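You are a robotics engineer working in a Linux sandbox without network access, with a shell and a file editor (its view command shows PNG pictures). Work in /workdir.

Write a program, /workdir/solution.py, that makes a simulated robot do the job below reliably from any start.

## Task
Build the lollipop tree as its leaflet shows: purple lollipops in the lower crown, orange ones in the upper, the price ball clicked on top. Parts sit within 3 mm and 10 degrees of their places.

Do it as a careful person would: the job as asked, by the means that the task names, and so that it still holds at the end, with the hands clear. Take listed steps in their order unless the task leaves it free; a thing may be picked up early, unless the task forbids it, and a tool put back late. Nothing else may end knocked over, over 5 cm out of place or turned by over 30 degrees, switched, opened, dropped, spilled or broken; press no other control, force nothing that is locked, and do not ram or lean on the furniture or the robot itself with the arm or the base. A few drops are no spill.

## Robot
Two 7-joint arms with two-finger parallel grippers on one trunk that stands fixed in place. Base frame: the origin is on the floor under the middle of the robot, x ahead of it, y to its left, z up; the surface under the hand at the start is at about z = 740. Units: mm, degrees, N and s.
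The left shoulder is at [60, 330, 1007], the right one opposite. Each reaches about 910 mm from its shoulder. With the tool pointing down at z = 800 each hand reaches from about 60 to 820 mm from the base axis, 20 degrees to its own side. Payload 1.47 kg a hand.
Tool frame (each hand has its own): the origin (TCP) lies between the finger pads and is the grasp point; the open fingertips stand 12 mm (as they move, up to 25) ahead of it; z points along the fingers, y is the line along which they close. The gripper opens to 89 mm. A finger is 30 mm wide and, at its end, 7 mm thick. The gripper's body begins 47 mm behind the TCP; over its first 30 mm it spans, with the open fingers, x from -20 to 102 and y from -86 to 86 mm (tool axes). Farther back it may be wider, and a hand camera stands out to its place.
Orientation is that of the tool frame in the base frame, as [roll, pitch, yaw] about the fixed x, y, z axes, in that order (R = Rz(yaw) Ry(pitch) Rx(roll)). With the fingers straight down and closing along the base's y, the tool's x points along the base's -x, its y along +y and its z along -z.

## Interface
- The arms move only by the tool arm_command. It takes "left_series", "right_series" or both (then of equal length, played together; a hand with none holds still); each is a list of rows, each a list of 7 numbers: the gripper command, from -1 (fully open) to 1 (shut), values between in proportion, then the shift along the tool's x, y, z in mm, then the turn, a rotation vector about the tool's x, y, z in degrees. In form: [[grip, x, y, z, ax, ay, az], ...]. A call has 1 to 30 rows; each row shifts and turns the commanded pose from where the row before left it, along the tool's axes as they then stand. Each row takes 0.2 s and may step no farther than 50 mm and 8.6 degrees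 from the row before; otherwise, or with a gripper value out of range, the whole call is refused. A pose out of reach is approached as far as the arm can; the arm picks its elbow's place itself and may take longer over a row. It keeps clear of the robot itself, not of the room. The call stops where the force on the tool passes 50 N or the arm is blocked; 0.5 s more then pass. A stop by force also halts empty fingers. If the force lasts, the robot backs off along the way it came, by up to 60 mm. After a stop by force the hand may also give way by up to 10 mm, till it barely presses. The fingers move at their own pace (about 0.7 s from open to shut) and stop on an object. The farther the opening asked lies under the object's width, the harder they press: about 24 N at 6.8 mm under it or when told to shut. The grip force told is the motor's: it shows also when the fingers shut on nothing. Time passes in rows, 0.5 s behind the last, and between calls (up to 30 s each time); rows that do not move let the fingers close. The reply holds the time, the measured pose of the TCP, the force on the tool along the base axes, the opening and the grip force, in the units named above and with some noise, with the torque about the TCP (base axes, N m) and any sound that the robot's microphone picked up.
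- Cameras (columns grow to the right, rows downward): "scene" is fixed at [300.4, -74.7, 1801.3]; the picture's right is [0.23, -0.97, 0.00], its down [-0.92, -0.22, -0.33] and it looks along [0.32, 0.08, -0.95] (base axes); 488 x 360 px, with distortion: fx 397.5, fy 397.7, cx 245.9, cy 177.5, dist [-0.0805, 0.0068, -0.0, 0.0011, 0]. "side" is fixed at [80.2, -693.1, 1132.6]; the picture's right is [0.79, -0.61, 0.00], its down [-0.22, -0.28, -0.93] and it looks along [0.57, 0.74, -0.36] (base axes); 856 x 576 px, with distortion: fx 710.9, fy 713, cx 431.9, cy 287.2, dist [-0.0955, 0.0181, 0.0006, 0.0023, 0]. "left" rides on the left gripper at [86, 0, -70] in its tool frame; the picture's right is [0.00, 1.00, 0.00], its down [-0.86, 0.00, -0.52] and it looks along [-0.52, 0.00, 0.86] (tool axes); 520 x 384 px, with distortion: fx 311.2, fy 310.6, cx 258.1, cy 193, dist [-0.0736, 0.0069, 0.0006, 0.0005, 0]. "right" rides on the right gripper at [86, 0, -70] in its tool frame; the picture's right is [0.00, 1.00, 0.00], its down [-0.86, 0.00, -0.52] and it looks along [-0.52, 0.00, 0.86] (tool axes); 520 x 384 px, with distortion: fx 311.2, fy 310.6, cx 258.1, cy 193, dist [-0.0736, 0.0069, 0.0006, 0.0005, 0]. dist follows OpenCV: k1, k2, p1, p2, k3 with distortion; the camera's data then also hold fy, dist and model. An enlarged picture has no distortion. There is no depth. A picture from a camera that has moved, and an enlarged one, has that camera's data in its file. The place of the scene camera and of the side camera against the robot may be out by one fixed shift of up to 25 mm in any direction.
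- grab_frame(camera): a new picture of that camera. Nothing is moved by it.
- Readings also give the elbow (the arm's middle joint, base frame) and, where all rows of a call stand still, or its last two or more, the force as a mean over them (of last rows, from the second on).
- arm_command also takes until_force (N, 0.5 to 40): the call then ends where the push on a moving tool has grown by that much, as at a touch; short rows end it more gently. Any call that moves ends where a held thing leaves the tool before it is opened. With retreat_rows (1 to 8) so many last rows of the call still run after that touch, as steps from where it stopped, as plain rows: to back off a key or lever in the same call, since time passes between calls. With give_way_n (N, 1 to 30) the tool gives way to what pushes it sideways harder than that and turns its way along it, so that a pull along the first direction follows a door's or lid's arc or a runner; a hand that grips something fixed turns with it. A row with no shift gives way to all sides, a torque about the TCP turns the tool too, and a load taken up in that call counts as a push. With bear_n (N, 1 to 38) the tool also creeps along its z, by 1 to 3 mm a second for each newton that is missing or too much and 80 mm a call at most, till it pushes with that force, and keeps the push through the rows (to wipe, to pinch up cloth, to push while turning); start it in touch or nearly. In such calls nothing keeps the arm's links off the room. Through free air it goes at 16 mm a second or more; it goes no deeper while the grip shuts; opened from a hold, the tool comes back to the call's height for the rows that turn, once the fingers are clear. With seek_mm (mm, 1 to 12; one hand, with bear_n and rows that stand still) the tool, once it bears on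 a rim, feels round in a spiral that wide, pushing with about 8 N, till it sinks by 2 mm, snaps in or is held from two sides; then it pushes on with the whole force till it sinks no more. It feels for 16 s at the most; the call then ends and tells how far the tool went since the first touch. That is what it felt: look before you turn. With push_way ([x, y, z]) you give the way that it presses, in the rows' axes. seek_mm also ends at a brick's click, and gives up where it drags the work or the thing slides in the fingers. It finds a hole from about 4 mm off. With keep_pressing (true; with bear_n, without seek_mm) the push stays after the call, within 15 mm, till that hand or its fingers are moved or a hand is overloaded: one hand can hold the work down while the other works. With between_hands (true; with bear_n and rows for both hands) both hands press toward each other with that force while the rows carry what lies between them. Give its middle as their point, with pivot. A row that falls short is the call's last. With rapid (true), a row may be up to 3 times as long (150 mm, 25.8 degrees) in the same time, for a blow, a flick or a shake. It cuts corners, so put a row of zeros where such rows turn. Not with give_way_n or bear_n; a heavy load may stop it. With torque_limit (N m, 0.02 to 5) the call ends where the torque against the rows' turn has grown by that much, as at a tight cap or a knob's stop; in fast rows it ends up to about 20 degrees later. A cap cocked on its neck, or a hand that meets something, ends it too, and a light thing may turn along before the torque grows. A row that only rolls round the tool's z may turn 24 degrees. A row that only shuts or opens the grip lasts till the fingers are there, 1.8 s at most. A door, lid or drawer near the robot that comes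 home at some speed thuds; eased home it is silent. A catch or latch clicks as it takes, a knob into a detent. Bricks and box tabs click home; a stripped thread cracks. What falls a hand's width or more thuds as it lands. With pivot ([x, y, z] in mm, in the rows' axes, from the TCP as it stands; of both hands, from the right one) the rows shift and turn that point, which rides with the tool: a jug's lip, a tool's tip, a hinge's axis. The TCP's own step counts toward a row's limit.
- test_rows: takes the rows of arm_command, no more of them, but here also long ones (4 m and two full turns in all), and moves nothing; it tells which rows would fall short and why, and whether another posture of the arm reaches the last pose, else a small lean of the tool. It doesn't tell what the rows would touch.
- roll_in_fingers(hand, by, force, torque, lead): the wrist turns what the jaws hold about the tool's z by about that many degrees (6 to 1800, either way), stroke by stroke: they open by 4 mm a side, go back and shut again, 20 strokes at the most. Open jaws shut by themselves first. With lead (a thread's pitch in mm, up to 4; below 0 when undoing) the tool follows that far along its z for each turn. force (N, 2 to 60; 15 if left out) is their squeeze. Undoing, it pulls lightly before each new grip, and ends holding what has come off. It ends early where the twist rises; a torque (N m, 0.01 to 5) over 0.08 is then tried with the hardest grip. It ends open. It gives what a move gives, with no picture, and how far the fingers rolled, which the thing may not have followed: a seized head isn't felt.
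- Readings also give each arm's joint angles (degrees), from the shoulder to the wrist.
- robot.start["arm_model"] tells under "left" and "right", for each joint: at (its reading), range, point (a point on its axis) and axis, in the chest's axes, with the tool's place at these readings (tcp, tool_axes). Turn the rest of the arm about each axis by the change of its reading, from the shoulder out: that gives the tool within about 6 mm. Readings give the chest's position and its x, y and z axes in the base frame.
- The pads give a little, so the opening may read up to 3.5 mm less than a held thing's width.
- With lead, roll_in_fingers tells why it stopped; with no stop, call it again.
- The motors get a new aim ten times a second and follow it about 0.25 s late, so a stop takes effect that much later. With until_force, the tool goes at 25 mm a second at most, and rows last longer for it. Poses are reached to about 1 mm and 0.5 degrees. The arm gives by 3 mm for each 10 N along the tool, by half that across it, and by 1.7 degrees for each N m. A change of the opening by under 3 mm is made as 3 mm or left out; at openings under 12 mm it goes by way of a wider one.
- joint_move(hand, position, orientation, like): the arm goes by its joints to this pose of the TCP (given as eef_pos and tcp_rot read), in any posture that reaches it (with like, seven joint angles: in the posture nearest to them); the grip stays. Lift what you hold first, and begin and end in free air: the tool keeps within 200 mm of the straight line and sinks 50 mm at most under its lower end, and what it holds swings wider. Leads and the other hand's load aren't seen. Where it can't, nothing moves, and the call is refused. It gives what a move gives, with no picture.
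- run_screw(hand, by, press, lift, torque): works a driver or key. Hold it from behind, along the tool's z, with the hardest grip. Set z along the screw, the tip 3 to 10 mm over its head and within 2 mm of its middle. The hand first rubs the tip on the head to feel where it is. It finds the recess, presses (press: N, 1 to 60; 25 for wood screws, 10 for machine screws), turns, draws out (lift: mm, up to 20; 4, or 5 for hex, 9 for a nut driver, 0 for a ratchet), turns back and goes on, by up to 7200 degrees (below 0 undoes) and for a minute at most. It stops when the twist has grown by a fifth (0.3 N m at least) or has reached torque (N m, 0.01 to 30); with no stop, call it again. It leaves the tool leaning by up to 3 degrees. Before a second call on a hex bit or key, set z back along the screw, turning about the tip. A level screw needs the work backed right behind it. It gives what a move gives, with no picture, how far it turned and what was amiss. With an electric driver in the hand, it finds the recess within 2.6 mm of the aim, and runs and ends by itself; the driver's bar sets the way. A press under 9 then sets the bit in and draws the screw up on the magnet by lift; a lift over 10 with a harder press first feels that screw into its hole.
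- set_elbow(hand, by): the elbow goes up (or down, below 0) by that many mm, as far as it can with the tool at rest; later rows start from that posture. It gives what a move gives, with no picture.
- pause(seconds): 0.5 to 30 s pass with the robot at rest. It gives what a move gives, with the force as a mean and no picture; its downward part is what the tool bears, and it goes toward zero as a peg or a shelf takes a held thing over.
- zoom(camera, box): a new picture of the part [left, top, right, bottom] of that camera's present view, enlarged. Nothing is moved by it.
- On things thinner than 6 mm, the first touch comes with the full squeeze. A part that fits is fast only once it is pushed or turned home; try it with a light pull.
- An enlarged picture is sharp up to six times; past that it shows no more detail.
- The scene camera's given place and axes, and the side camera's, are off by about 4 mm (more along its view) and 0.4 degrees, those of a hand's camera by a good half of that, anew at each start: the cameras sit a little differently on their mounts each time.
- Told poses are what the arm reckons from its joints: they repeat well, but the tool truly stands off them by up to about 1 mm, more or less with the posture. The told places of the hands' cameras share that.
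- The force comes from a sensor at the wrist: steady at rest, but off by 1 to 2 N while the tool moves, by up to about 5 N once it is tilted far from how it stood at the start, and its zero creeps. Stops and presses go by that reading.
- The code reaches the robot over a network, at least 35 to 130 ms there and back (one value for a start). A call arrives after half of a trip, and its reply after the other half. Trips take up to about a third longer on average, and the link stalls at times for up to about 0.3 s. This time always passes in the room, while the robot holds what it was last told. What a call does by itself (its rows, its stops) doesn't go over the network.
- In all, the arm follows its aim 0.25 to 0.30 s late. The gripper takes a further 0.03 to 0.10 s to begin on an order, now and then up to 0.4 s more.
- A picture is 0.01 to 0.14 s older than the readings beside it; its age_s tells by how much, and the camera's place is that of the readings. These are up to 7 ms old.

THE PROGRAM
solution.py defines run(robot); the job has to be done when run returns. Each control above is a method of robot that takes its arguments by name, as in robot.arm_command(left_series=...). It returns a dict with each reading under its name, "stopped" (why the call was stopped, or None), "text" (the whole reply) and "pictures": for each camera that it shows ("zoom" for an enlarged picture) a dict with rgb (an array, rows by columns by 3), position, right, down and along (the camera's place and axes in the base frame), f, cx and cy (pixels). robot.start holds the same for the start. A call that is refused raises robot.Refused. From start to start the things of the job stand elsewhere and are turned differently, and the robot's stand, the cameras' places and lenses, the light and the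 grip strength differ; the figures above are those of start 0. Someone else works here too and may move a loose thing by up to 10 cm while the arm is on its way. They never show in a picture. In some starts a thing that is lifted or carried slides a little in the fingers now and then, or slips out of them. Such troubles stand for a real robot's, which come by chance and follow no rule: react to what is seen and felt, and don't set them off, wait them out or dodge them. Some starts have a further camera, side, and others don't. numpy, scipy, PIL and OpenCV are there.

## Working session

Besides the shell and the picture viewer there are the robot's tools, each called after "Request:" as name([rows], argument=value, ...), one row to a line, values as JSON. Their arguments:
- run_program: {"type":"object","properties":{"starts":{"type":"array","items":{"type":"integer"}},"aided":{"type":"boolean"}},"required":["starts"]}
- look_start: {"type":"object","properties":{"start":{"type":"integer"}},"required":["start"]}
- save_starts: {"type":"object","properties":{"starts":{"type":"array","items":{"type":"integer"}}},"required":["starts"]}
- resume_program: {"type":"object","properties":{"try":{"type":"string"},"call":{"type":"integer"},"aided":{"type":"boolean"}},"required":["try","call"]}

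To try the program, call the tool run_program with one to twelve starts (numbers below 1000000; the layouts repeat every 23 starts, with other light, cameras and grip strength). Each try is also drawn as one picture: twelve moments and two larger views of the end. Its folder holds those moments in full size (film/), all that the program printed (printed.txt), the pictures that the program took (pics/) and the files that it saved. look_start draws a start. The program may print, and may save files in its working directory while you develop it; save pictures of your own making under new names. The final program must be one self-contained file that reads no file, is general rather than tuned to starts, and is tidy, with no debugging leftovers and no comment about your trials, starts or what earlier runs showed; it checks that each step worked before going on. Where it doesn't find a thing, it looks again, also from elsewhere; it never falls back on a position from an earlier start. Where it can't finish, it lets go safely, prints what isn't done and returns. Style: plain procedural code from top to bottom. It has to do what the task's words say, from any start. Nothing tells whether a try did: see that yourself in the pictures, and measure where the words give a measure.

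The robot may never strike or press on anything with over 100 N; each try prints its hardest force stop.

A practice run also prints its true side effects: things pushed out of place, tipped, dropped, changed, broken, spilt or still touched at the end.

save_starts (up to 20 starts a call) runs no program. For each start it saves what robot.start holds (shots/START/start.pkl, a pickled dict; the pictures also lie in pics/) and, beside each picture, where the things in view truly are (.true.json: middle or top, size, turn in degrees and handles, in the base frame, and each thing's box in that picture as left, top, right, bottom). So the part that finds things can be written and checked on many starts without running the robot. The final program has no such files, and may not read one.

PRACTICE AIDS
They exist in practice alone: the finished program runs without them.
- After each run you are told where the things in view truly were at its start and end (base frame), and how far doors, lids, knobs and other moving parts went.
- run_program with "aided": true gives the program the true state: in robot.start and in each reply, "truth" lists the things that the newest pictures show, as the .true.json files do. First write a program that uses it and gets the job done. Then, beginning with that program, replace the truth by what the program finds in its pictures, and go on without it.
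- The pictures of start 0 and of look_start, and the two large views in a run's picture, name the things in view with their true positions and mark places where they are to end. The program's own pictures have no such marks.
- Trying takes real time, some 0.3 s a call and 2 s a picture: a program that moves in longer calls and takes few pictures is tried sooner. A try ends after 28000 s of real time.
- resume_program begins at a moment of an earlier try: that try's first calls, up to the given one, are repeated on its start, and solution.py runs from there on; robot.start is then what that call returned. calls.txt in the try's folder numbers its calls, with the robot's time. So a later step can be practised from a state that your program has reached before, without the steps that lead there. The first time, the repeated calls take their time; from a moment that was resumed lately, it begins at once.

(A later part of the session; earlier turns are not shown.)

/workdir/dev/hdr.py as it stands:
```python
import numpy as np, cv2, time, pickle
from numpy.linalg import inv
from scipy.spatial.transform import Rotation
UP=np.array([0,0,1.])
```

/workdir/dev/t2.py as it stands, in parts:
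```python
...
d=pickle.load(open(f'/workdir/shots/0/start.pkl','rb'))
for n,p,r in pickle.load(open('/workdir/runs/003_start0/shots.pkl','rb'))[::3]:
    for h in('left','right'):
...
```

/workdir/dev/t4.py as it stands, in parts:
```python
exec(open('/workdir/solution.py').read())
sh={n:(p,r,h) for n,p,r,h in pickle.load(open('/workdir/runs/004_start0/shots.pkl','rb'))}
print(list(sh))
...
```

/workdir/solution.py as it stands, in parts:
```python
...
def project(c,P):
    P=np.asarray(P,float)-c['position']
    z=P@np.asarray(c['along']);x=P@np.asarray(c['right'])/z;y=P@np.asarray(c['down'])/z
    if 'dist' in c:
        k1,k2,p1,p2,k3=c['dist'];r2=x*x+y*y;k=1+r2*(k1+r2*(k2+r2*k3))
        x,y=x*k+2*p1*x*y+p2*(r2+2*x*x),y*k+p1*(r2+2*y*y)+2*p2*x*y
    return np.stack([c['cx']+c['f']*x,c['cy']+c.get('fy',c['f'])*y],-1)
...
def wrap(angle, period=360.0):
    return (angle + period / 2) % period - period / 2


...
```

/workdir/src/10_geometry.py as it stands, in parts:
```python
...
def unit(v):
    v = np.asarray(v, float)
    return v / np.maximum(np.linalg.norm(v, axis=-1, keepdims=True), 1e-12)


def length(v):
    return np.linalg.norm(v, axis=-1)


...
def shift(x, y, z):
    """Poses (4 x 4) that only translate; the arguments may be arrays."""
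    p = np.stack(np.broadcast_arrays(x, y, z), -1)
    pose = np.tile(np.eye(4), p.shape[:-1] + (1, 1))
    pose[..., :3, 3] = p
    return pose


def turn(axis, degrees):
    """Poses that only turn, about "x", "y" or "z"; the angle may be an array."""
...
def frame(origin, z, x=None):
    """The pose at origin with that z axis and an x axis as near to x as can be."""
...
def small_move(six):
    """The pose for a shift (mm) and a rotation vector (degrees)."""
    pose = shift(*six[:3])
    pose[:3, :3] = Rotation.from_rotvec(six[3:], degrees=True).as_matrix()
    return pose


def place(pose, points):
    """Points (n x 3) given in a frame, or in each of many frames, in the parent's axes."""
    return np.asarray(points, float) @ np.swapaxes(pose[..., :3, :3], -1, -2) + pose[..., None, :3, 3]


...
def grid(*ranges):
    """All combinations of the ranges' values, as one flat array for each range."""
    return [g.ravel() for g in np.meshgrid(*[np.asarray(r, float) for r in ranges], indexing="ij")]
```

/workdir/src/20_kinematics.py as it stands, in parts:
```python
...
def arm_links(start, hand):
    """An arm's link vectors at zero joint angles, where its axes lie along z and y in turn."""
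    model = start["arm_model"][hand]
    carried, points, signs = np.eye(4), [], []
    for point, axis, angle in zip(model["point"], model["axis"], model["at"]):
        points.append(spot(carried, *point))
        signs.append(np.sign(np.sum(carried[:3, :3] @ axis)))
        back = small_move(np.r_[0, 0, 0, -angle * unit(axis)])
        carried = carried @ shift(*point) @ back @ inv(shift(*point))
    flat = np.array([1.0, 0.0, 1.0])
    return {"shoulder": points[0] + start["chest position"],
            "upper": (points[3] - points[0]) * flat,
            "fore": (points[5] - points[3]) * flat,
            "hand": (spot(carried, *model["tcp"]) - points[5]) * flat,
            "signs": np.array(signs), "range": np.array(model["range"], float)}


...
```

View /workdir/pics/b.png

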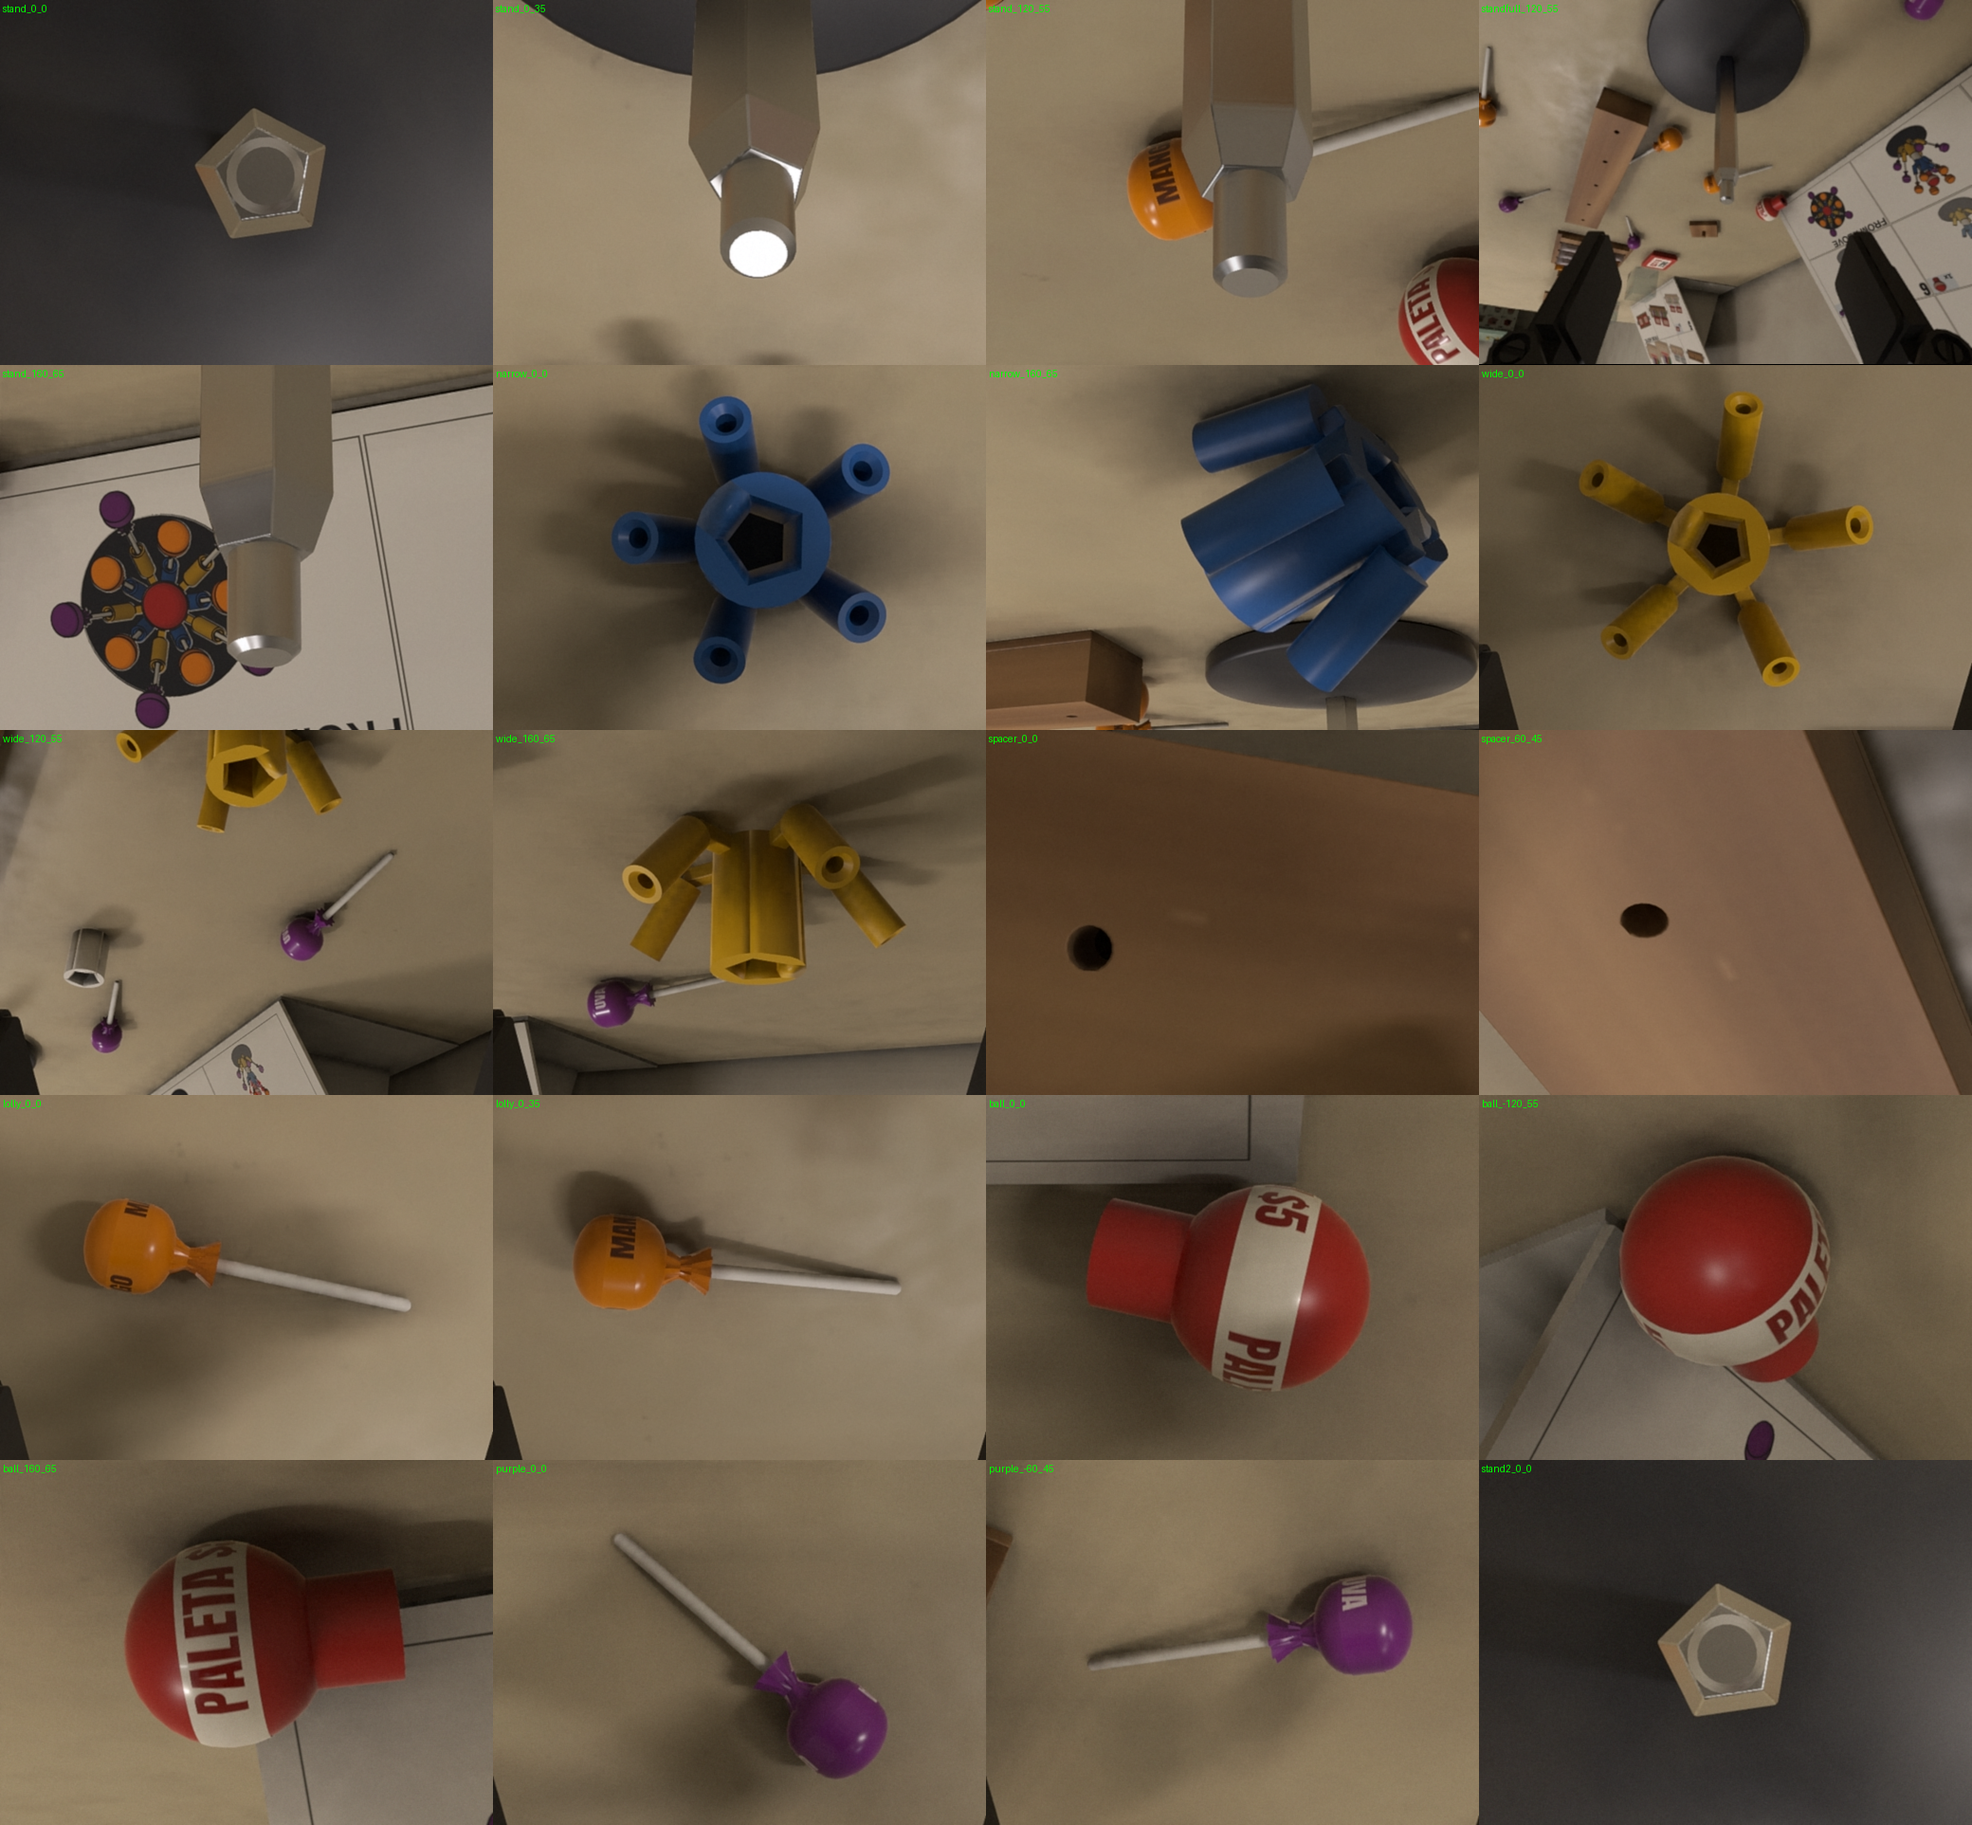

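Request:
save_starts(starts=[23,24,25,26,27,28,29,30,31,32,33,34,46,47,48,49,50,51,52,53])

```text
shots/23: start.pkl, pics/000_scene.true.json, pics/000_right.true.json, pics/000_left.true.json, pics/000_side.true.json
shots/24: start.pkl, pics/000_scene.true.json, pics/000_right.true.json, pics/000_left.true.json, pics/000_side.true.json
shots/25: start.pkl, pics/000_scene.true.json, pics/000_right.true.json, pics/000_left.true.json, pics/000_side.true.json
shots/26: start.pkl, pics/000_scene.true.json, pics/000_right.true.json, pics/000_left.true.json, pics/000_side.true.json
shots/27: start.pkl, pics/000_scene.true.json, pics/000_right.true.json, pics/000_left.true.json, pics/000_side.true.json
shots/28: start.pkl, pics/000_scene.true.json, pics/000_right.true.json, pics/000_left.true.json, pics/000_side.true.json
shots/29: start.pkl, pics/000_scene.true.json, pics/000_right.true.json, pics/000_left.true.json, pics/000_side.true.json
shots/30: start.pkl, pics/000_scene.true.json, pics/000_right.true.json, pics/000_left.true.json, pics/000_side.true.json
shots/31: start.pkl, pics/000_scene.true.json, pics/000_right.true.json, pics/000_left.true.json, pics/000_side.true.json
shots/32: start.pkl, pics/000_scene.true.json, pics/000_right.true.json, pics/000_left.true.json, pics/000_side.true.json
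shots/33: start.pkl, pics/000_scene.true.json, pics/000_right.true.json, pics/000_left.true.json, pics/000_side.true.json
shots/34: start.pkl, pics/000_scene.true.json, pics/000_right.true.json, pics/000_left.true.json, pics/000_side.true.json
shots/46: start.pkl, pics/000_scene.true.json, pics/000_right.true.json, pics/000_left.true.json, pics/000_side.true.json
shots/47: start.pkl, pics/000_scene.true.json, pics/000_right.true.json, pics/000_left.true.json, pics/000_side.true.json
shots/48: start.pkl, pics/000_scene.true.json, pics/000_right.true.json, pics/000_left.true.json, pics/000_side.true.json
shots/49: start.pkl, pics/000_scene.true.json, pics/000_right.true.json, pics/000_left.true.json, pics/000_side.true.json
shots/50: start.pkl, pics/000_scene.true.json, pics/000_right.true.json, pics/000_left.true.json, pics/000_side.true.json
shots/51: start.pkl, pics/000_scene.true.json, pics/000_right.true.json, pics/000_left.true.json, pics/000_side.true.json
shots/52: start.pkl, pics/000_scene.true.json, pics/000_right.true.json, pics/000_left.true.json, pics/000_side.true.json
shots/53: start.pkl, pics/000_scene.true.json, pics/000_right.true.json, pics/000_left.true.json, pics/000_side.true.json
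```

```bash
cd /workdir; cat > dev/t5.py <<'EOF'
exec(open('/workdir/solution.py').read())
import json,glob,collections
np.set_printoptions(precision=2,suppress=True,linewidth=170)
acc=collections.defaultdict(list);ims=[]
for s in sorted(int(x) for x in os.listdir('/workdir/shots')):
    d=pickle.load(open(f'/workdir/shots/{s}/start.pkl','rb'))
    line=f'{s} {len(d["pictures"])}'
    for h in('left','right'):
        c=d['pictures'][h];im=c['rgb'].astype(float)
        px=im[:200].reshape(-1,3);tab=np.median(px,0)
        noise=np.median(np.abs(im-cv2.GaussianBlur(im,(0,0),2))[:200].reshape(-1,3),0)*1.48
        line+=f' | {tab} {tab/tab[1]} n{noise.mean():.1f} f{c["f"]}'
        if s>20: ims.append(c['rgb'])
        for t in json.load(open(f'/workdir/shots/{s}/pics/000_{h}.true.json'))['things']:
            P=np.array(t['centre']);n=t['name'];pts=[]
            if n=='lollipop':
                for sg in(1,-1):
                    a=np.radians(t['yaw']+90*sg);pts.append((n,P+[35*np.cos(a),35*np.sin(a),4]))
            elif 'crown' in n: pts=[(n,P+[0,0,-5])]
            elif 'rack' in n: pts=[(n,P+[8,20,16])]
            elif 'stand' in n: pts=[(n,P+[-40,0,-67])]
            else: pts=[(n,P)]
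            for n,P in pts:
                u=project(c,P).round().astype(int)
                if 3<u[0]<516 and 3<u[1]<240:
                    col=np.median(im[u[1]-2:u[1]+3,u[0]-2:u[0]+3].reshape(-1,3),0)/tab*[1,.97,.80]
                    hsv=cv2.cvtColor(col[None,None].astype(np.float32),cv2.COLOR_RGB2HSV)[0,0]
                    if n=='lollipop':
                        if hsv[1]<.55: continue
                        n='purple' if hsv[0]>200 else 'orange'
                    if 'ball' in n: hsv[0]=wrap(hsv[0])
                    acc[n].append(hsv)
    print(line)
for n,v in acc.items(): print(n,len(v),np.percentile(v,[0,5,50,95,100],axis=0).T.ravel())
cv2.imwrite('/workdir/pics/a.png',np.vstack([np.hstack([cv2.resize(i,(260,192),interpolation=cv2.INTER_AREA) for i in ims[k:k+6]]) for k in range(0,24,6)])[...,::-1])
EOF
python3 dev/t5.py
```

```text
0 4 | [120. 104.  81.] [1.15 1.   0.78] n1.1 f311.2 | [146. 128.  99.] [1.14 1.   0.77] n1.7 f311.2
1 4 | [138. 118.  86.] [1.17 1.   0.73] n0.9 f311.2 | [154. 134. 103.] [1.15 1.   0.77] n1.3 f311.2
2 4 | [121. 106.  83.] [1.14 1.   0.78] n1.9 f311.2 | [150. 149. 125.] [1.01 1.   0.84] n2.7 f311.2
3 4 | [130. 118.  92.] [1.1  1.   0.78] n1.1 f311.2 | [156. 145. 115.] [1.08 1.   0.79] n1.4 f311.2
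4 4 | [147. 134. 106.] [1.1  1.   0.79] n1.2 f311.2 | [161. 144. 114.] [1.12 1.   0.79] n1.4 f311.2
5 4 | [93. 88. 71.] [1.06 1.   0.81] n1.3 f311.2 | [163. 148. 116.] [1.1  1.   0.78] n1.9 f311.2
6 4 | [155. 143. 108.] [1.08 1.   0.76] n2.2 f311.2 | [166. 156. 124.] [1.06 1.   0.79] n1.1 f311.2
7 4 | [140. 133. 108.] [1.05 1.   0.81] n0.9 f311.2 | [156. 149. 119.] [1.05 1.   0.8 ] n2.3 f311.2
8 4 | [158. 148. 120.] [1.07 1.   0.81] n1.5 f311.2 | [177. 168. 141.] [1.05 1.   0.84] n2.4 f311.2
9 4 | [140. 132. 107.] [1.06 1.   0.81] n1.4 f311.2 | [144. 134. 108.] [1.07 1.   0.81] n2.0 f311.2
10 4 | [151. 138. 109.] [1.09 1.   0.79] n1.5 f311.2 | [153. 140. 112.] [1.09 1.   0.8 ] n2.1 f311.2
11 4 | [122. 109.  86.] [1.12 1.   0.79] n1.2 f311.2 | [144. 132. 107.] [1.09 1.   0.81] n2.0 f311.2
23 4 | [114. 109.  86.] [1.05 1.   0.79] n1.6 f311.2 | [139. 131. 106.] [1.06 1.   0.81] n0.9 f311.2
24 4 | [113. 105.  85.] [1.08 1.   0.81] n1.0 f311.2 | [123. 119. 100.] [1.03 1.   0.84] n2.0 f311.2
25 4 | [131. 111.  85.] [1.18 1.   0.77] n1.8 f311.2 | [129. 115.  94.] [1.12 1.   0.82] n1.7 f311.2
26 4 | [142. 135. 111.] [1.05 1.   0.82] n1.7 f311.2 | [132. 123. 103.] [1.07 1.   0.84] n1.5 f311.2
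27 4 | [152. 127.  93.] [1.2  1.   0.73] n2.0 f311.2 | [164. 142. 108.] [1.15 1.   0.76] n1.4 f311.2
28 4 | [113. 105.  84.] [1.08 1.   0.8 ] n1.6 f311.2 | [150. 134. 104.] [1.12 1.   0.78] n1.2 f311.2
29 4 | [147. 137. 110.] [1.07 1.   0.8 ] n1.0 f311.2 | [190. 184. 157.] [1.03 1.   0.85] n1.1 f311.2
30 4 | [118. 108.  83.] [1.09 1.   0.77] n1.1 f311.2 | [137. 122.  93.] [1.12 1.   0.76] n1.0 f311.2
31 4 | [143. 133. 110.] [1.08 1.   0.83] n1.2 f311.2 | [156. 144. 121.] [1.08 1.   0.84] n1.8 f311.2
32 4 | [144. 128.  93.] [1.12 1.   0.73] n1.0 f311.2 | [167. 148. 114.] [1.13 1.   0.77] n2.5 f311.2
33 4 | [134. 126. 101.] [1.06 1.   0.8 ] n1.3 f311.2 | [159. 142. 111.] [1.12 1.   0.78] n1.8 f311.2
34 4 | [147. 129.  97.] [1.14 1.   0.75] n2.1 f311.2 | [154. 133. 104.] [1.16 1.   0.78] n1.3 f311.2
46 4 | [166. 158. 129.] [1.05 1.   0.82] n1.3 f311.2 | [164. 159. 129.] [1.03 1.   0.81] n1.6 f311.2
47 4 | [141. 126.  99.] [1.12 1.   0.79] n2.2 f311.2 | [159. 145. 113.] [1.1  1.   0.78] n1.3 f311.2
48 4 | [119. 113.  92.] [1.05 1.   0.81] n1.0 f311.2 | [153. 149. 127.] [1.03 1.   0.85] n2.7 f311.2
49 4 | [163. 144. 116.] [1.13 1.   0.81] n1.1 f311.2 | [161. 146. 118.] [1.1  1.   0.81] n1.6 f311.2
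50 4 | [159. 133.  96.] [1.2  1.   0.72] n2.2 f311.2 | [148. 134. 102.] [1.1  1.   0.76] n1.5 f311.2
51 4 | [152. 141. 115.] [1.08 1.   0.82] n1.8 f311.2 | [180. 160. 131.] [1.12 1.   0.82] n1.1 f311.2
52 4 | [147. 124.  85.] [1.19 1.   0.69] n2.1 f311.2 | [157. 145. 111.] [1.08 1.   0.77] n2.1 f311.2
53 4 | [132. 118.  94.] [1.12 1.   0.8 ] n1.0 f311.2 | [141. 130. 105.] [1.08 1.   0.81] n0.8 f311.2
black tree stand 52 [141.39 172.76 202.63 220.11 227.64   0.02   0.04   0.08   0.14   0.17   0.27   0.28   0.37   0.63   0.68]
narrow crown 18 [196.29 207.61 214.15 226.54 239.93   0.11   0.25   0.67   0.71   0.71   0.02   0.04   0.9    1.15   1.17]
orange 138 [28.77 31.47 34.51 37.08 39.76  0.55  0.64  0.84  0.89  0.93  0.49  0.78  1.29  1.46  1.58]
white spacer 16 [ 48.11  50.16  92.84 177.24 179.32   0.04   0.04   0.07   0.38   0.42   0.09   0.11   0.93   1.27   1.3 ]
wooden lollipop rack 43 [30.87 31.4  33.03 35.88 39.14  0.39  0.41  0.47  0.5   0.52  0.62  0.67  0.82  1.04  1.1 ]
wide crown 12 [43.48 44.37 46.55 47.77 47.82  0.8   0.83  0.88  0.94  0.98  0.39  0.4   0.92  1.15  1.16]
red price ball 24 [1.35 1.57 4.1  6.02 6.17 0.39 0.53 0.72 0.75 0.76 0.67 0.69 0.95 1.27 1.4 ]
purple 68 [284.54 286.98 289.39 292.38 297.06   0.55   0.55   0.57   0.61   0.62   0.49   0.64   0.85   0.92   0.98]
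```

```bash
cd /workdir; cat > src/30_solids.py <<'EOF'


# ---------------------------------------------------------------- solids
# A solid is (pose, half sizes, rounding, is it round): a rounded box or a cylinder about z.

def box(pose, half, rounding=0.0):
    return pose, np.asarray(half, float) - rounding, rounding, False


def sphere(centre, radius):
    return box(shift(*centre), [radius] * 3, radius)


def rod(a, b, radius):
    a, b = np.asarray(a, float), np.asarray(b, float)
    return frame((a + b) / 2, b - a), np.array([radius, radius, length(b - a) / 2]), 0.0, True


def bar(a, b, half_x, half_y):
    a, b = np.asarray(a, float), np.asarray(b, float)
    return box(frame((a + b) / 2, b - a, [1.0, 0, 0]), [half_x, half_y, length(b - a) / 2 + half_y])


def moved(pose, solids):
    return [(pose @ solid[0],) + solid[1:] for solid in solids]


def distance_to(solid, points):
    pose, half, rounding, is_round = solid
    local = np.abs((points - pose[:3, 3]) @ pose[:3, :3])
    if is_round:
        over = [np.hypot(local[..., 0], local[..., 1]) - half[0], local[..., 2] - half[2]]
    else:
        over = [local[..., k] - half[k] for k in range(3)]
    return np.sqrt(sum(np.maximum(o, 0) ** 2 for o in over)) + np.minimum(np.maximum.reduce(over), 0) - rounding


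def gaps(solids, centres, radii, enough=45.0):
    """The gap between each sphere and the nearest solid, cut off at `enough`."""
    flat = centres.reshape(-1, 3)
    radii = np.broadcast_to(radii, centres.shape[:-1]).ravel()
    gap = np.full(len(flat), enough)
    low = flat[:, 2] - radii - enough
    for solid in solids:
        middle, extent = solid[0][:3, 3], np.abs(solid[0][:3, :3]) @ solid[1] + solid[2]
        near = np.flatnonzero(low < middle[2] + extent[2])
        for k in (1, 0):
            near = near[np.abs(flat[near, k] - middle[k]) < extent[k] + enough + radii[near]]
        if len(near):
            gap[near] = np.minimum(gap[near], distance_to(solid, flat[near]) - radii[near])
    return gap.reshape(centres.shape[:-1])


def hidden(eye, points, solids, margin):
    """Which points have a solid, grown by margin, between them and the eye."""
    rays, far = unit(points - eye), length(points - eye)
    covered = np.zeros(len(points), bool)
    for solid in solids:
        size, middle = length(solid[1]) + solid[2] + abs(margin), solid[0][:3, 3] - eye
        along = rays @ middle
        near = np.flatnonzero(~covered & (middle @ middle - along ** 2 < size ** 2))
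        if len(near):
            steps = np.clip(along[near, None] + np.linspace(-size, size, 17), 0, far[near, None])
            covered[near] = distance_to(solid, eye + steps[..., None] * rays[near, None]).min(1) < margin
    return covered


def tip_reach(opening):
    """How far the fingertips stand ahead of the TCP: the fingers swing on 55 mm links."""
    return np.sqrt(55.0 ** 2 - (opening / 2 - 9.0) ** 2) - 30.0


def finger_joints(opening):
    """The linkage of the finger on the tool's +y side: knuckle, inner root, outer corner, outer root."""
    corner = [0, np.interp(opening, [0, 25, 89], [46, 57, 80]), np.interp(opening, [0, 25, 89], [-42, -46, -66])]
    return np.array([[0, opening / 2 + 11, tip_reach(opening) - 46], [0, 20, -76], corner, [0, 38, -85]])


def finger_solids(opening):
    tip, solids = tip_reach(opening), []
    for side in (1, -1):
        knuckle, inner, corner, outer = finger_joints(opening) * [1, side, 1]
        solids += [box(shift(0, side * (opening / 2 + 3.5), tip - 19.5), [16, 3.5, 19.5]),
                   box(shift(0, side * (opening / 2 + 9.5), tip - 25), [8, 3.5, 17]),
                   bar(knuckle, inner, 14.5, 7), bar(knuckle, corner, 10, 8), bar(corner, outer, 7, 8)]
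    return solids + [box(shift(0, 0, -75), [27, 51, 28], 5)]
EOF
cat > src/40_pictures.py <<'EOF'


# ---------------------------------------------------------------- pictures

def ramp(value, start, end):
    return np.clip((value - start) / (end - start), 0, 1)


def tone_of(colours, tone):
    """How much each white-balanced colour (the table's red is 1) belongs to the tone, from 0 to 1."""
    colours = np.asarray(colours, np.float32)
    hsv = cv2.cvtColor(colours.reshape(1, -1, 3) + np.float32(0.02), cv2.COLOR_RGB2HSV).reshape(colours.shape)
    hue, saturation, value = hsv[..., 0], hsv[..., 1], hsv[..., 2]
    if tone in HUES:
        middle, width, least, most = HUES[tone]
        return (ramp(np.abs(wrap(hue - middle)), width * 1.2, width * 0.8) * ramp(value, 0.07, 0.14)
                * ramp(saturation, least - 0.07, least + 0.07) * ramp(saturation, most + 0.04, most - 0.04))
    grey = ramp((colours[..., 2] + 0.02) / (colours[..., :2].mean(-1) + 0.02), 0.85, 0.93) * ramp(saturation, 0.4, 0.3)
    return grey * {"grey": 1.0, "white": ramp(value, 0.6, 0.85), "black": ramp(value, 0.85, 0.6)}[tone]


def project(view, points):
    local = (np.asarray(points, float) - view["camera"][:3, 3]) @ view["camera"][:3, :3]
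    depth = np.maximum(local[..., 2], 1e-3)
    x, y = np.clip(local[..., 0] / depth, -1.6, 1.6), np.clip(local[..., 1] / depth, -1.6, 1.6)
    k1, k2, p1, p2, k3 = view["distortion"]
    r2 = x * x + y * y
    radial = 1 + r2 * (k1 + r2 * (k2 + r2 * k3))
    x, y = x * radial + 2 * p1 * x * y + p2 * (r2 + 2 * x * x), y * radial + p1 * (r2 + 2 * y * y) + 2 * p2 * x * y
    lens = view["lens"]
    return np.stack([lens[0, 2] + lens[0, 0] * x, lens[1, 2] + lens[1, 1] * y], -1)


def rays_of(view, pixels):
    flat = cv2.undistortPoints(np.asarray(pixels, float).reshape(-1, 1, 2), view["lens"], view["distortion"])
    return unit(np.c_[flat[:, 0], np.ones(len(flat))] @ view["camera"][:3, :3].T)


def in_picture(view, points, border=2):
    pixels = project(view, points)
    return np.all((pixels >= border) & (pixels <= np.array(view["image"].shape[1::-1]) - 1 - border), -1)


def sample(view, points, image=None):
    """The picture's values where the points show."""
    image = view["image"] if image is None else image
    pixels = project(view, points).astype(np.float32).reshape(-1, 2)
    count = len(pixels)
    pixels = np.concatenate([pixels, np.zeros((512 - count % 512, 2), np.float32)]).reshape(-1, 512, 2)
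    values = cv2.remap(image, pixels, None, cv2.INTER_LINEAR, borderMode=cv2.BORDER_REPLICATE)
    return values.reshape((-1,) + image.shape[2:])[:count].reshape(np.shape(points)[:-1] + image.shape[2:])


def outline(view, corners, spacing):
    """Points along a convex body's outline as the view sees it, and the outward normals there."""
    eye = view["camera"][:3, 3]
    local = place(inv(frame(eye, corners.mean(0) - eye)), corners)
    flat = local[:, :2] / np.maximum(local[:, 2:], 1) * local[:, 2].mean()
    hull = cv2.convexHull(flat.astype(np.float32), clockwise=False, returnPoints=False)[:, 0]
    hull = np.append(hull, hull[0])
    run = np.r_[0, np.cumsum(length(np.diff(flat[hull], axis=0)) + 1e-9)]
    at = np.arange(spacing / 2, run[-1], spacing)
    side = np.searchsorted(run, at) - 1
    share = ((at - run[side]) / np.diff(run)[side])[:, None]
    first, second = corners[hull[side]], corners[hull[side + 1]]
    points = first + share * (second - first)
    return points, unit(np.cross(second - first, points - eye))


def edge_offsets(view, points, normals, tone, reach):
    """How far outward along each normal the picture's edge lies (mm), and how clear it is (0 to 1)."""
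    pixel = length(points - view["camera"][:3, 3]) / view["lens"][0, 0]
    step = np.maximum(reach / 9, 0.8 * pixel)
    index = np.arange(-12, 13)
    colours = sample(view, points[:, None] + (step[:, None] * index)[..., None] * normals[:, None])
    light = np.log(colours + 0.1)
    light -= 0.55 * light.mean(-1, keepdims=True)
    change = length(light[:, 4:-2] - light[:, 2:-4])
    peak = (change[:, 1:-1] >= change[:, :-2]) & (change[:, 1:-1] > change[:, 2:])
    clear = peak * ramp(change[:, 1:-1], 0.015, 0.06) * (0.5 + 0.5 * ramp(change[:, 1:-1], 0.04, 0.3))
    if tone:
        inside = tone_of(colours, tone)
        clear = clear * np.clip(inside[:, 1:-7] - inside[:, 7:-1], 0, 1) * ramp(change[:, 1:-1], 0, 0.2)
    distance = step[:, None] * index[4:-4]
    best = np.argmax(clear / (1 + (distance / np.maximum(reach, 2 * pixel)[:, None]) ** 2), 1)
    rows = np.arange(len(points))
    before, top, after = (change[rows, best + k] for k in range(3))
    between = np.clip((after - before) / np.maximum(2 * (2 * top - before - after), 1e-6), -0.5, 0.5)
    return distance[rows, best] + between * step, clear[rows, best], pixel
EOF
cat > dev/t6.py <<'EOF'
import sys,glob
exec(open('/workdir/dev/hdr.py').read())
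from scipy.optimize import least_squares
HUES={'orange':(31,10,.64,2),'yellow':(47,9,.58,2),'red':(2,13,.5,2),'purple':(295,32,.33,2),'blue':(215,25,.36,2),'wood':(30,10,.33,.62)}
for f in ('10','30','40'): exec(open(glob.glob(f'/workdir/src/{f}_*')[0]).read())
np.set_printoptions(precision=2,suppress=True,linewidth=170)
sh={n:(p,r,h) for n,p,r,h in pickle.load(open('/workdir/runs/004_start0/shots.pkl','rb'))}
sh.update({'o'+n:(p,r,'left') for n,p,r in pickle.load(open('/workdir/runs/003_start0/shots.pkl','rb'))})
tab={h:np.median(sh['survey2'+h][0]['rgb'][:220].reshape(-1,3),0) for h in('left','right')}
def mk(n):
    p,r,h=sh[n];C=np.eye(4);C[:3]=np.c_[p['right'],p['down'],p['along'],p['position']]
    return dict(name=n,hand=h,told=C,camera=C,lens=np.array([[p['f'],0,p['cx']],[0,p.get('fy',p['f']),p['cy']],[0,0,1]]),distortion=np.array(p.get('dist',[0.]*5)),rgb=p['rgb'],
      image=cv2.GaussianBlur((p['rgb']/tab[h]*[1,.97,.8]).astype(np.float32),(0,0),.7))
def turned(prof,n=40):
    a=np.arange(n)*2*np.pi/n
    return np.concatenate([np.c_[r*np.cos(a),r*np.sin(a),z+0*a] for r,z in prof])
def crown(d,tone,ph):
    hub,Rm,Zm,lean,rt,L=d
    return [(turned([(hub,0),(hub,42)]),tone)]+[(place(turn('z',ph+72*k)@shift(Rm,0,Zm)@turn('y',lean),turned([(rt,0),(rt,-L)],24)),tone) for k in range(5)]
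def lolly(d,tone):
    rb,hb,a,c,z0,rs,L=d;t=np.radians(np.linspace(0,90,10))
    return [(turned([(rb,hb),(rb,-hb)]+[(a*np.cos(u),s*(z0+c*np.sin(u))) for u in t for s in(1,-1)]),tone),(turned([(rs,-10),(rs,-L+.5),(rs-.6,-L)],16),None)]
def ball(d):
    r,rn,L,hb=d;t=np.radians(np.linspace(-90,90,25))
    return [(turned([(r*np.cos(u),r*np.sin(u)) for u in t],48),'red'),(turned([(rn,0),(rn,-L)]),'red'),(turned([(np.sqrt(r*r-hb*hb)+.2,hb)]),None),(turned([(np.sqrt(r*r-hb*hb)+.2,-hb)]),None)]
def stand(d):
    R,Zs,R2,Z2,rp,hb,rb=d
    return [(turned([(R,10),(R,Zs),(R2,Z2)],5),None),(turned([(R,Zs)],5),None),(turned([(R2,Z2)],5),None),(turned([(rp,Z2),(rp,153.2),(rp-.8,154)],24),None),(turned([(rb,0),(rb,hb)],72),None)]
def lying(x,y,z,az,tilt): return shift(x,y,z)@turn('z',az)@turn('y',tilt)
def head(x,y,az): return lying(x+35.5*np.cos(np.radians(az)),y+35.5*np.sin(np.radians(az)),752.4,az,83)
G=lambda pre,bad=():[mk(n) for n in sh if n.startswith(pre) and not any(b in n for b in bad)]
objs={'stand':[stand,[7.9,136,5.5,143,4,9,66],shift(599,36,740)@turn('z',-172+float(sys.argv[1])),G('stand'),[9,9,.01,.01,.01,30]],
 'narrow':[lambda d:crown(d,'blue',0),[14.3,28.6,33,20,5.75,30],shift(412,51,740)@turn('z',-91+180),G('narrow',['120','160'])+G('onarrow'),[9,9,.01,.01,.01,30]],
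 'wide':[lambda d:crown(d,'yellow',36),[14.3,43,29,35,5.75,30],shift(650,480,740)@turn('z',-82+36),G('wide',['120'])+G('owide_180_30'),[9,9,.01,.01,.01,30]],
 'orange':[lambda d:lolly(d,'orange'),[12.3,4.3,12,12,0,2,83],head(470,247,78),G('lolly',['120','160']),[9]*5+[.01]],
 'purple':[lambda d:lolly(d,'purple'),[12.3,4.3,12,12,0,2,83],head(451,-316,-131),G('purple'),[9]*5+[.01]],
 'ball':[ball,[17,9.5,31,5.6],lying(777.5,-145,757.4,-103,86),G('ball'),[9]*5+[.01]]}
cal={h:np.eye(4) for h in tab}
for o in objs.values():
    o[1]=np.array(o[1],float);o.append(o[1].copy())
    for v in o[3]: v['err']=np.zeros(3)
V=[v for o in objs.values() for v in o[3]]
for it,reach in enumerate([5,5,4,3,2,2,1.2,1.2,.7,.7,.5,.5]):
    off={};n=12
    for k,o in objs.items(): off[k]=n;n+=6+len(o[1])
    v0=n;n+=3*len(V);H=np.zeros((n,n));g=np.zeros(n);st={}
    for k,o in objs.items():
        f,d,T,views,sig,d0=o;bod=f(d);dd=[f(d+.01*e) for e in np.eye(len(d))];rs=[]
        for v in views:
            v['camera']=shift(*v['err'])@v['told']@cal[v['hand']];C=v['camera'];v['pts']=[]
            for bi,(cs,tone) in enumerate(bod):
                W=place(T,cs);P,N=outline(v,W,.7 if 'stand_' in v['name'] else 1.);ok=in_picture(v,P,8);P,N=P[ok],N[ok]
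                if not len(P): continue
                s,w,px=edge_offsets(v,P,N,tone,reach)
                sup=(W@N.T).max(0)
                J=np.zeros((len(P),n));hh=6*(v['hand']=='right')
                J[:,hh:hh+3]=-N@C[:3,:3];J[:,hh+3:hh+6]=-np.radians(np.cross(P-C[:3,3],N))@C[:3,:3]
                J[:,off[k]:off[k]+3]=N@T[:3,:3];J[:,off[k]+3:off[k]+6]=np.radians(np.cross(P-T[:3,3],N))@T[:3,:3]
                wt=np.exp((W@N.T-sup)/.003)/(length(W[:,None]-P)+.01);wt/=wt.sum(0)
                for j in range(len(d)): J[:,off[k]+6+j]=(((place(T,dd[j][bi][0])-W)@N.T)*wt).sum(0)/.01
                vi=v0+3*[id(x) for x in V].index(id(v));J[:,vi:vi+3]=-N
                v['pts'].append((P,N,s,w))
                w2=w/(1+(s/np.maximum(reach/3,px))**2)**2/(.1**2+(.7*px)**2)
                H+=J.T@(J*w2[:,None]);g+=J.T@(w2*s);rs+=list(abs(s[w>.4]))
        st[k]=np.median(rs)
        i=np.arange(off[k],off[k]+6);H[i,i]+=1/np.array(sig)**2*np.where(np.array(sig)<.1,1e4,1)
        i=np.arange(off[k]+6,off[k]+6+len(d));ww=1e6 if it<2 else 1;H[i,i]+=ww;g[i]+=ww*(d0-d)
    H[np.arange(12),np.arange(12)]+=1
    for j,v in enumerate(V):
        i=np.arange(v0+3*j,v0+3*j+3);ww=1e4 if it<3 else 30;H[i,i]+=ww;g[i]-=ww*v['err']
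    x=np.linalg.solve(H,g)
    cal['left']=cal['left']@small_move(x[:6]);cal['right']=cal['right']@small_move(x[6:12])
    for k,o in objs.items(): o[2]=o[2]@small_move(x[off[k]:off[k]+6]);o[1]=o[1]+x[off[k]+6:off[k]+6+len(o[1])]
    for j,v in enumerate(V): v['err']+=x[v0+3*j:v0+3*j+3]
print(st)
for h in cal: print(h,cal[h][:3,3],Rotation.from_matrix(cal[h][:3,:3]).as_rotvec(degrees=True))
out=[]
for k,o in objs.items():
    print(k,o[1],o[2][:3,3],np.degrees(np.arctan2(o[2][1,0],o[2][0,0])).round(1),np.degrees(np.arccos(o[2][2,2])).round(1),'view err rms',np.sqrt(np.mean([v['err']**2 for v in o[3]],0)))
    for v in (o[3][0],o[3][-2]):
        im=v['rgb'].copy()
        for P,N,s,w in v['pts']:
            for u,si,wi in zip(project(v,P),s,w): cv2.circle(im,tuple(int(round(a)) for a in u),1,(0,255,0) if wi>.3 and abs(si)<.25 else (255,0,255),-1)
        out.append(cv2.resize(im,(420,310),interpolation=cv2.INTER_AREA))
cv2.imwrite('/workdir/pics/a.png',np.vstack([np.hstack(out[i:i+4]) for i in (0,4,8)])[...,::-1])
EOF
time python3 dev/t6.py 36
```

```text
{'stand': np.float64(0.12546037980850516), 'narrow': np.float64(0.06096960345179711), 'wide': np.float64(0.08896804193032984), 'orange': np.float64(0.05506497403763561), 'purple': np.float64(0.06381243260721375), 'ball': np.float64(0.042147732343545616)}
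left [-1.87  0.95 -3.09] [-0.05 -0.01 -0.12]
right [-0.28 -0.08  1.3 ] [ 0.12 -0.19  0.07]
stand [  8.16 134.91   5.61 141.98   4.07   7.51  66.43] [598.33  36.34 740.  ] -135.7 0.0 view err rms [0.25 0.24 0.19]
narrow [15.24 30.27 31.48 20.1   6.11 29.67] [412.17  48.32 740.  ] 88.6 0.0 view err rms [0.14 0.23 0.15]
wide [15.01 45.5  28.26 35.31  5.85 29.56] [649.6  484.45 740.  ] -45.8 0.0 view err rms [0.1  0.1  0.11]
orange [12.3   4.3  12.34  8.6   3.63  2.01 83.44] [477.18 282.11 752.19] 78.0 82.6 view err rms [0.1  0.11 0.08]
purple [12.32  4.3  12.36  8.74  3.57  2.01 83.22] [ 427.73 -342.06  752.62] -131.0 82.6 view err rms [0.13 0.24 0.08]
ball [17.98  9.64 30.36  6.2 ] [ 777.45 -143.07  757.73] -103.0 86.1 view err rms [0.11 0.14 0.21]
real	0m7.405s
user	0m13.187s
sys	0m0.548s
```

View /workdir/pics/a.png

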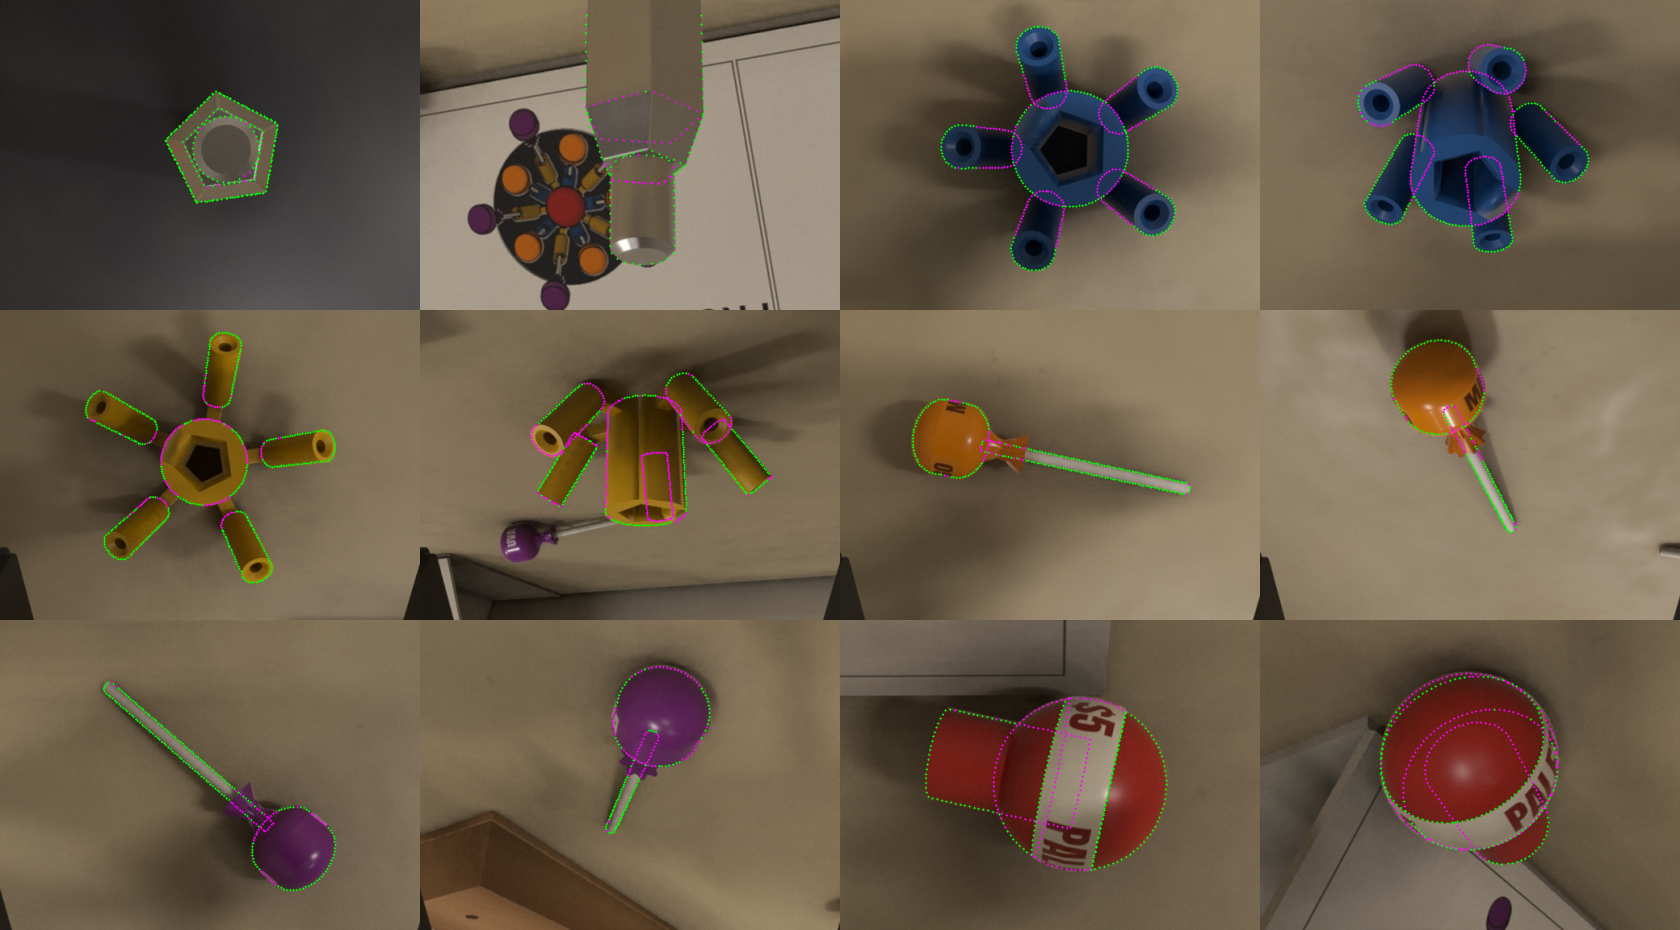

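```bash
cd /workdir; python3 - <<'EOF'
s=open('dev/t6.py').read()
s=s.replace("[9,9,.01,.01,.01,30]","[9,9,9,.01,.01,30]").replace("G('stand'),[9,9,9,.01,.01,30]],","G('stand',['stand2']),[9,9,9,.01,.01,30]],'stand2':[stand,[8,135,5.5,142,4,7.5,66],shift(599,36,740)@turn('z',-136),G('stand2'),[9,9,9,.01,.01,30]],")
s=s.replace("[5,5,4,3,2,2,1.2,1.2,.7,.7,.5,.5]","[5,5,4,3,3,3,2,2,2,1.2,1.2,1.2,.7,.7,.7,.5,.5,.5]").replace("(turned([(R,Zs)],5),None),(turned([(R2,Z2)],5),None),","").replace("turned([(rb,0),(rb,hb)],72),None","turned([(rb,0),(rb,hb)],72),'grey'")
s+='''
def cube(sol):
    return place(sol[0],np.array(grid([-1,1],[-1,1],[-1,1])).T*sol[1])
out=[]
for h,ns in(('left',['standfull_0_0','survey2left']),('right',['stand2full_0_0','survey2right'])):
    Ms=[]
    for n,(p,r,hh) in sh.items():
        if hh==h and n[0]!='o' and 'full' in n:
            T=np.eye(4);T[:3,:3]=Rotation.from_euler('xyz',r[h+'_tcp_rot'],degrees=True).as_matrix();T[:3,3]=r[h+'_eef_pos'];Ms.append(inv(T)@mk(n)['told'])
    M=np.mean(Ms,0);print(h,M[:3,3],np.std(Ms,0)[:3,3],M[:3,2]*100)
    for n in ns:
        v=mk(n);v['camera']=M@cal[h];w=sh[n][1][h+'_gripper_width']
        im=cv2.resize((255*(v['rgb']/255.)**.5).astype(np.uint8),None,fx=3,fy=3,interpolation=cv2.INTER_CUBIC)
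        fs=finger_solids(w)
        for sol in (fs[0],fs[1],fs[5],fs[6]):
            P,N=outline(v,cube(sol),1.)
            for u in project(v,P): cv2.circle(im,tuple(int(round(a*3+1)) for a in u),1,(0,255,0),-1)
        out.append(im[640:950])
cv2.imwrite('/workdir/pics/b.png',np.vstack(out)[...,::-1])
'''
open('dev/t7.py','w').write(s)
EOF
python3 dev/t7.py 36
```

```text
{'stand': np.float64(0.11369528656166722), 'stand2': np.float64(0.13305746343706903), 'narrow': np.float64(0.05908586483164814), 'wide': np.float64(0.08772565522897062), 'orange': np.float64(0.05649112554249282), 'purple': np.float64(0.06521015914844333), 'ball': np.float64(0.04568922949053535)}
left [-1.86  0.75 -2.7 ] [-0.09 -0.01 -0.12]
right [-0.26  0.25 -0.32] [ 0.12 -0.21  0.08]
stand [  8.13 134.95   5.8  141.57   4.06   7.81  66.3 ] [598.46  36.17 739.77] -135.8 0.0 view err rms [0.22 0.14 0.16]
stand2 [  8.17 134.93   5.82 141.48   4.09   6.31  66.89] [598.05  36.51 740.8 ] -135.5 0.0 view err rms [0.16 0.15 0.15]
narrow [15.22 30.23 31.5  20.11  6.1  29.62] [412.18  48.33 739.83] 88.6 0.0 view err rms [0.12 0.21 0.16]
wide [14.96 45.42 28.24 35.34  5.84 29.49] [649.64 484.43 739.95] -45.8 0.0 view err rms [0.12 0.09 0.13]
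orange [12.3   4.3  12.31  8.58  3.63  2.01 83.31] [477.21 282.05 752.06] 78.0 82.6 view err rms [0.12 0.07 0.08]
purple [12.3   4.3  12.43  8.71  3.68  2.03 83.74] [ 427.45 -342.23  753.07] -131.0 82.6 view err rms [0.16 0.18 0.07]
ball [18.13  9.69 30.56  6.25] [ 777.26 -143.18  758.16] -103.1 86.2 view err rms [0.06 0.07 0.22]
left [ 85.54  -0.03 -70.04] [0.33 0.17 0.18] [-51.72  -0.05  85.58]
right [ 85.54  -0.01 -71.  ] [0.22 0.2  0.16] [-51.68  -0.04  85.61]
```

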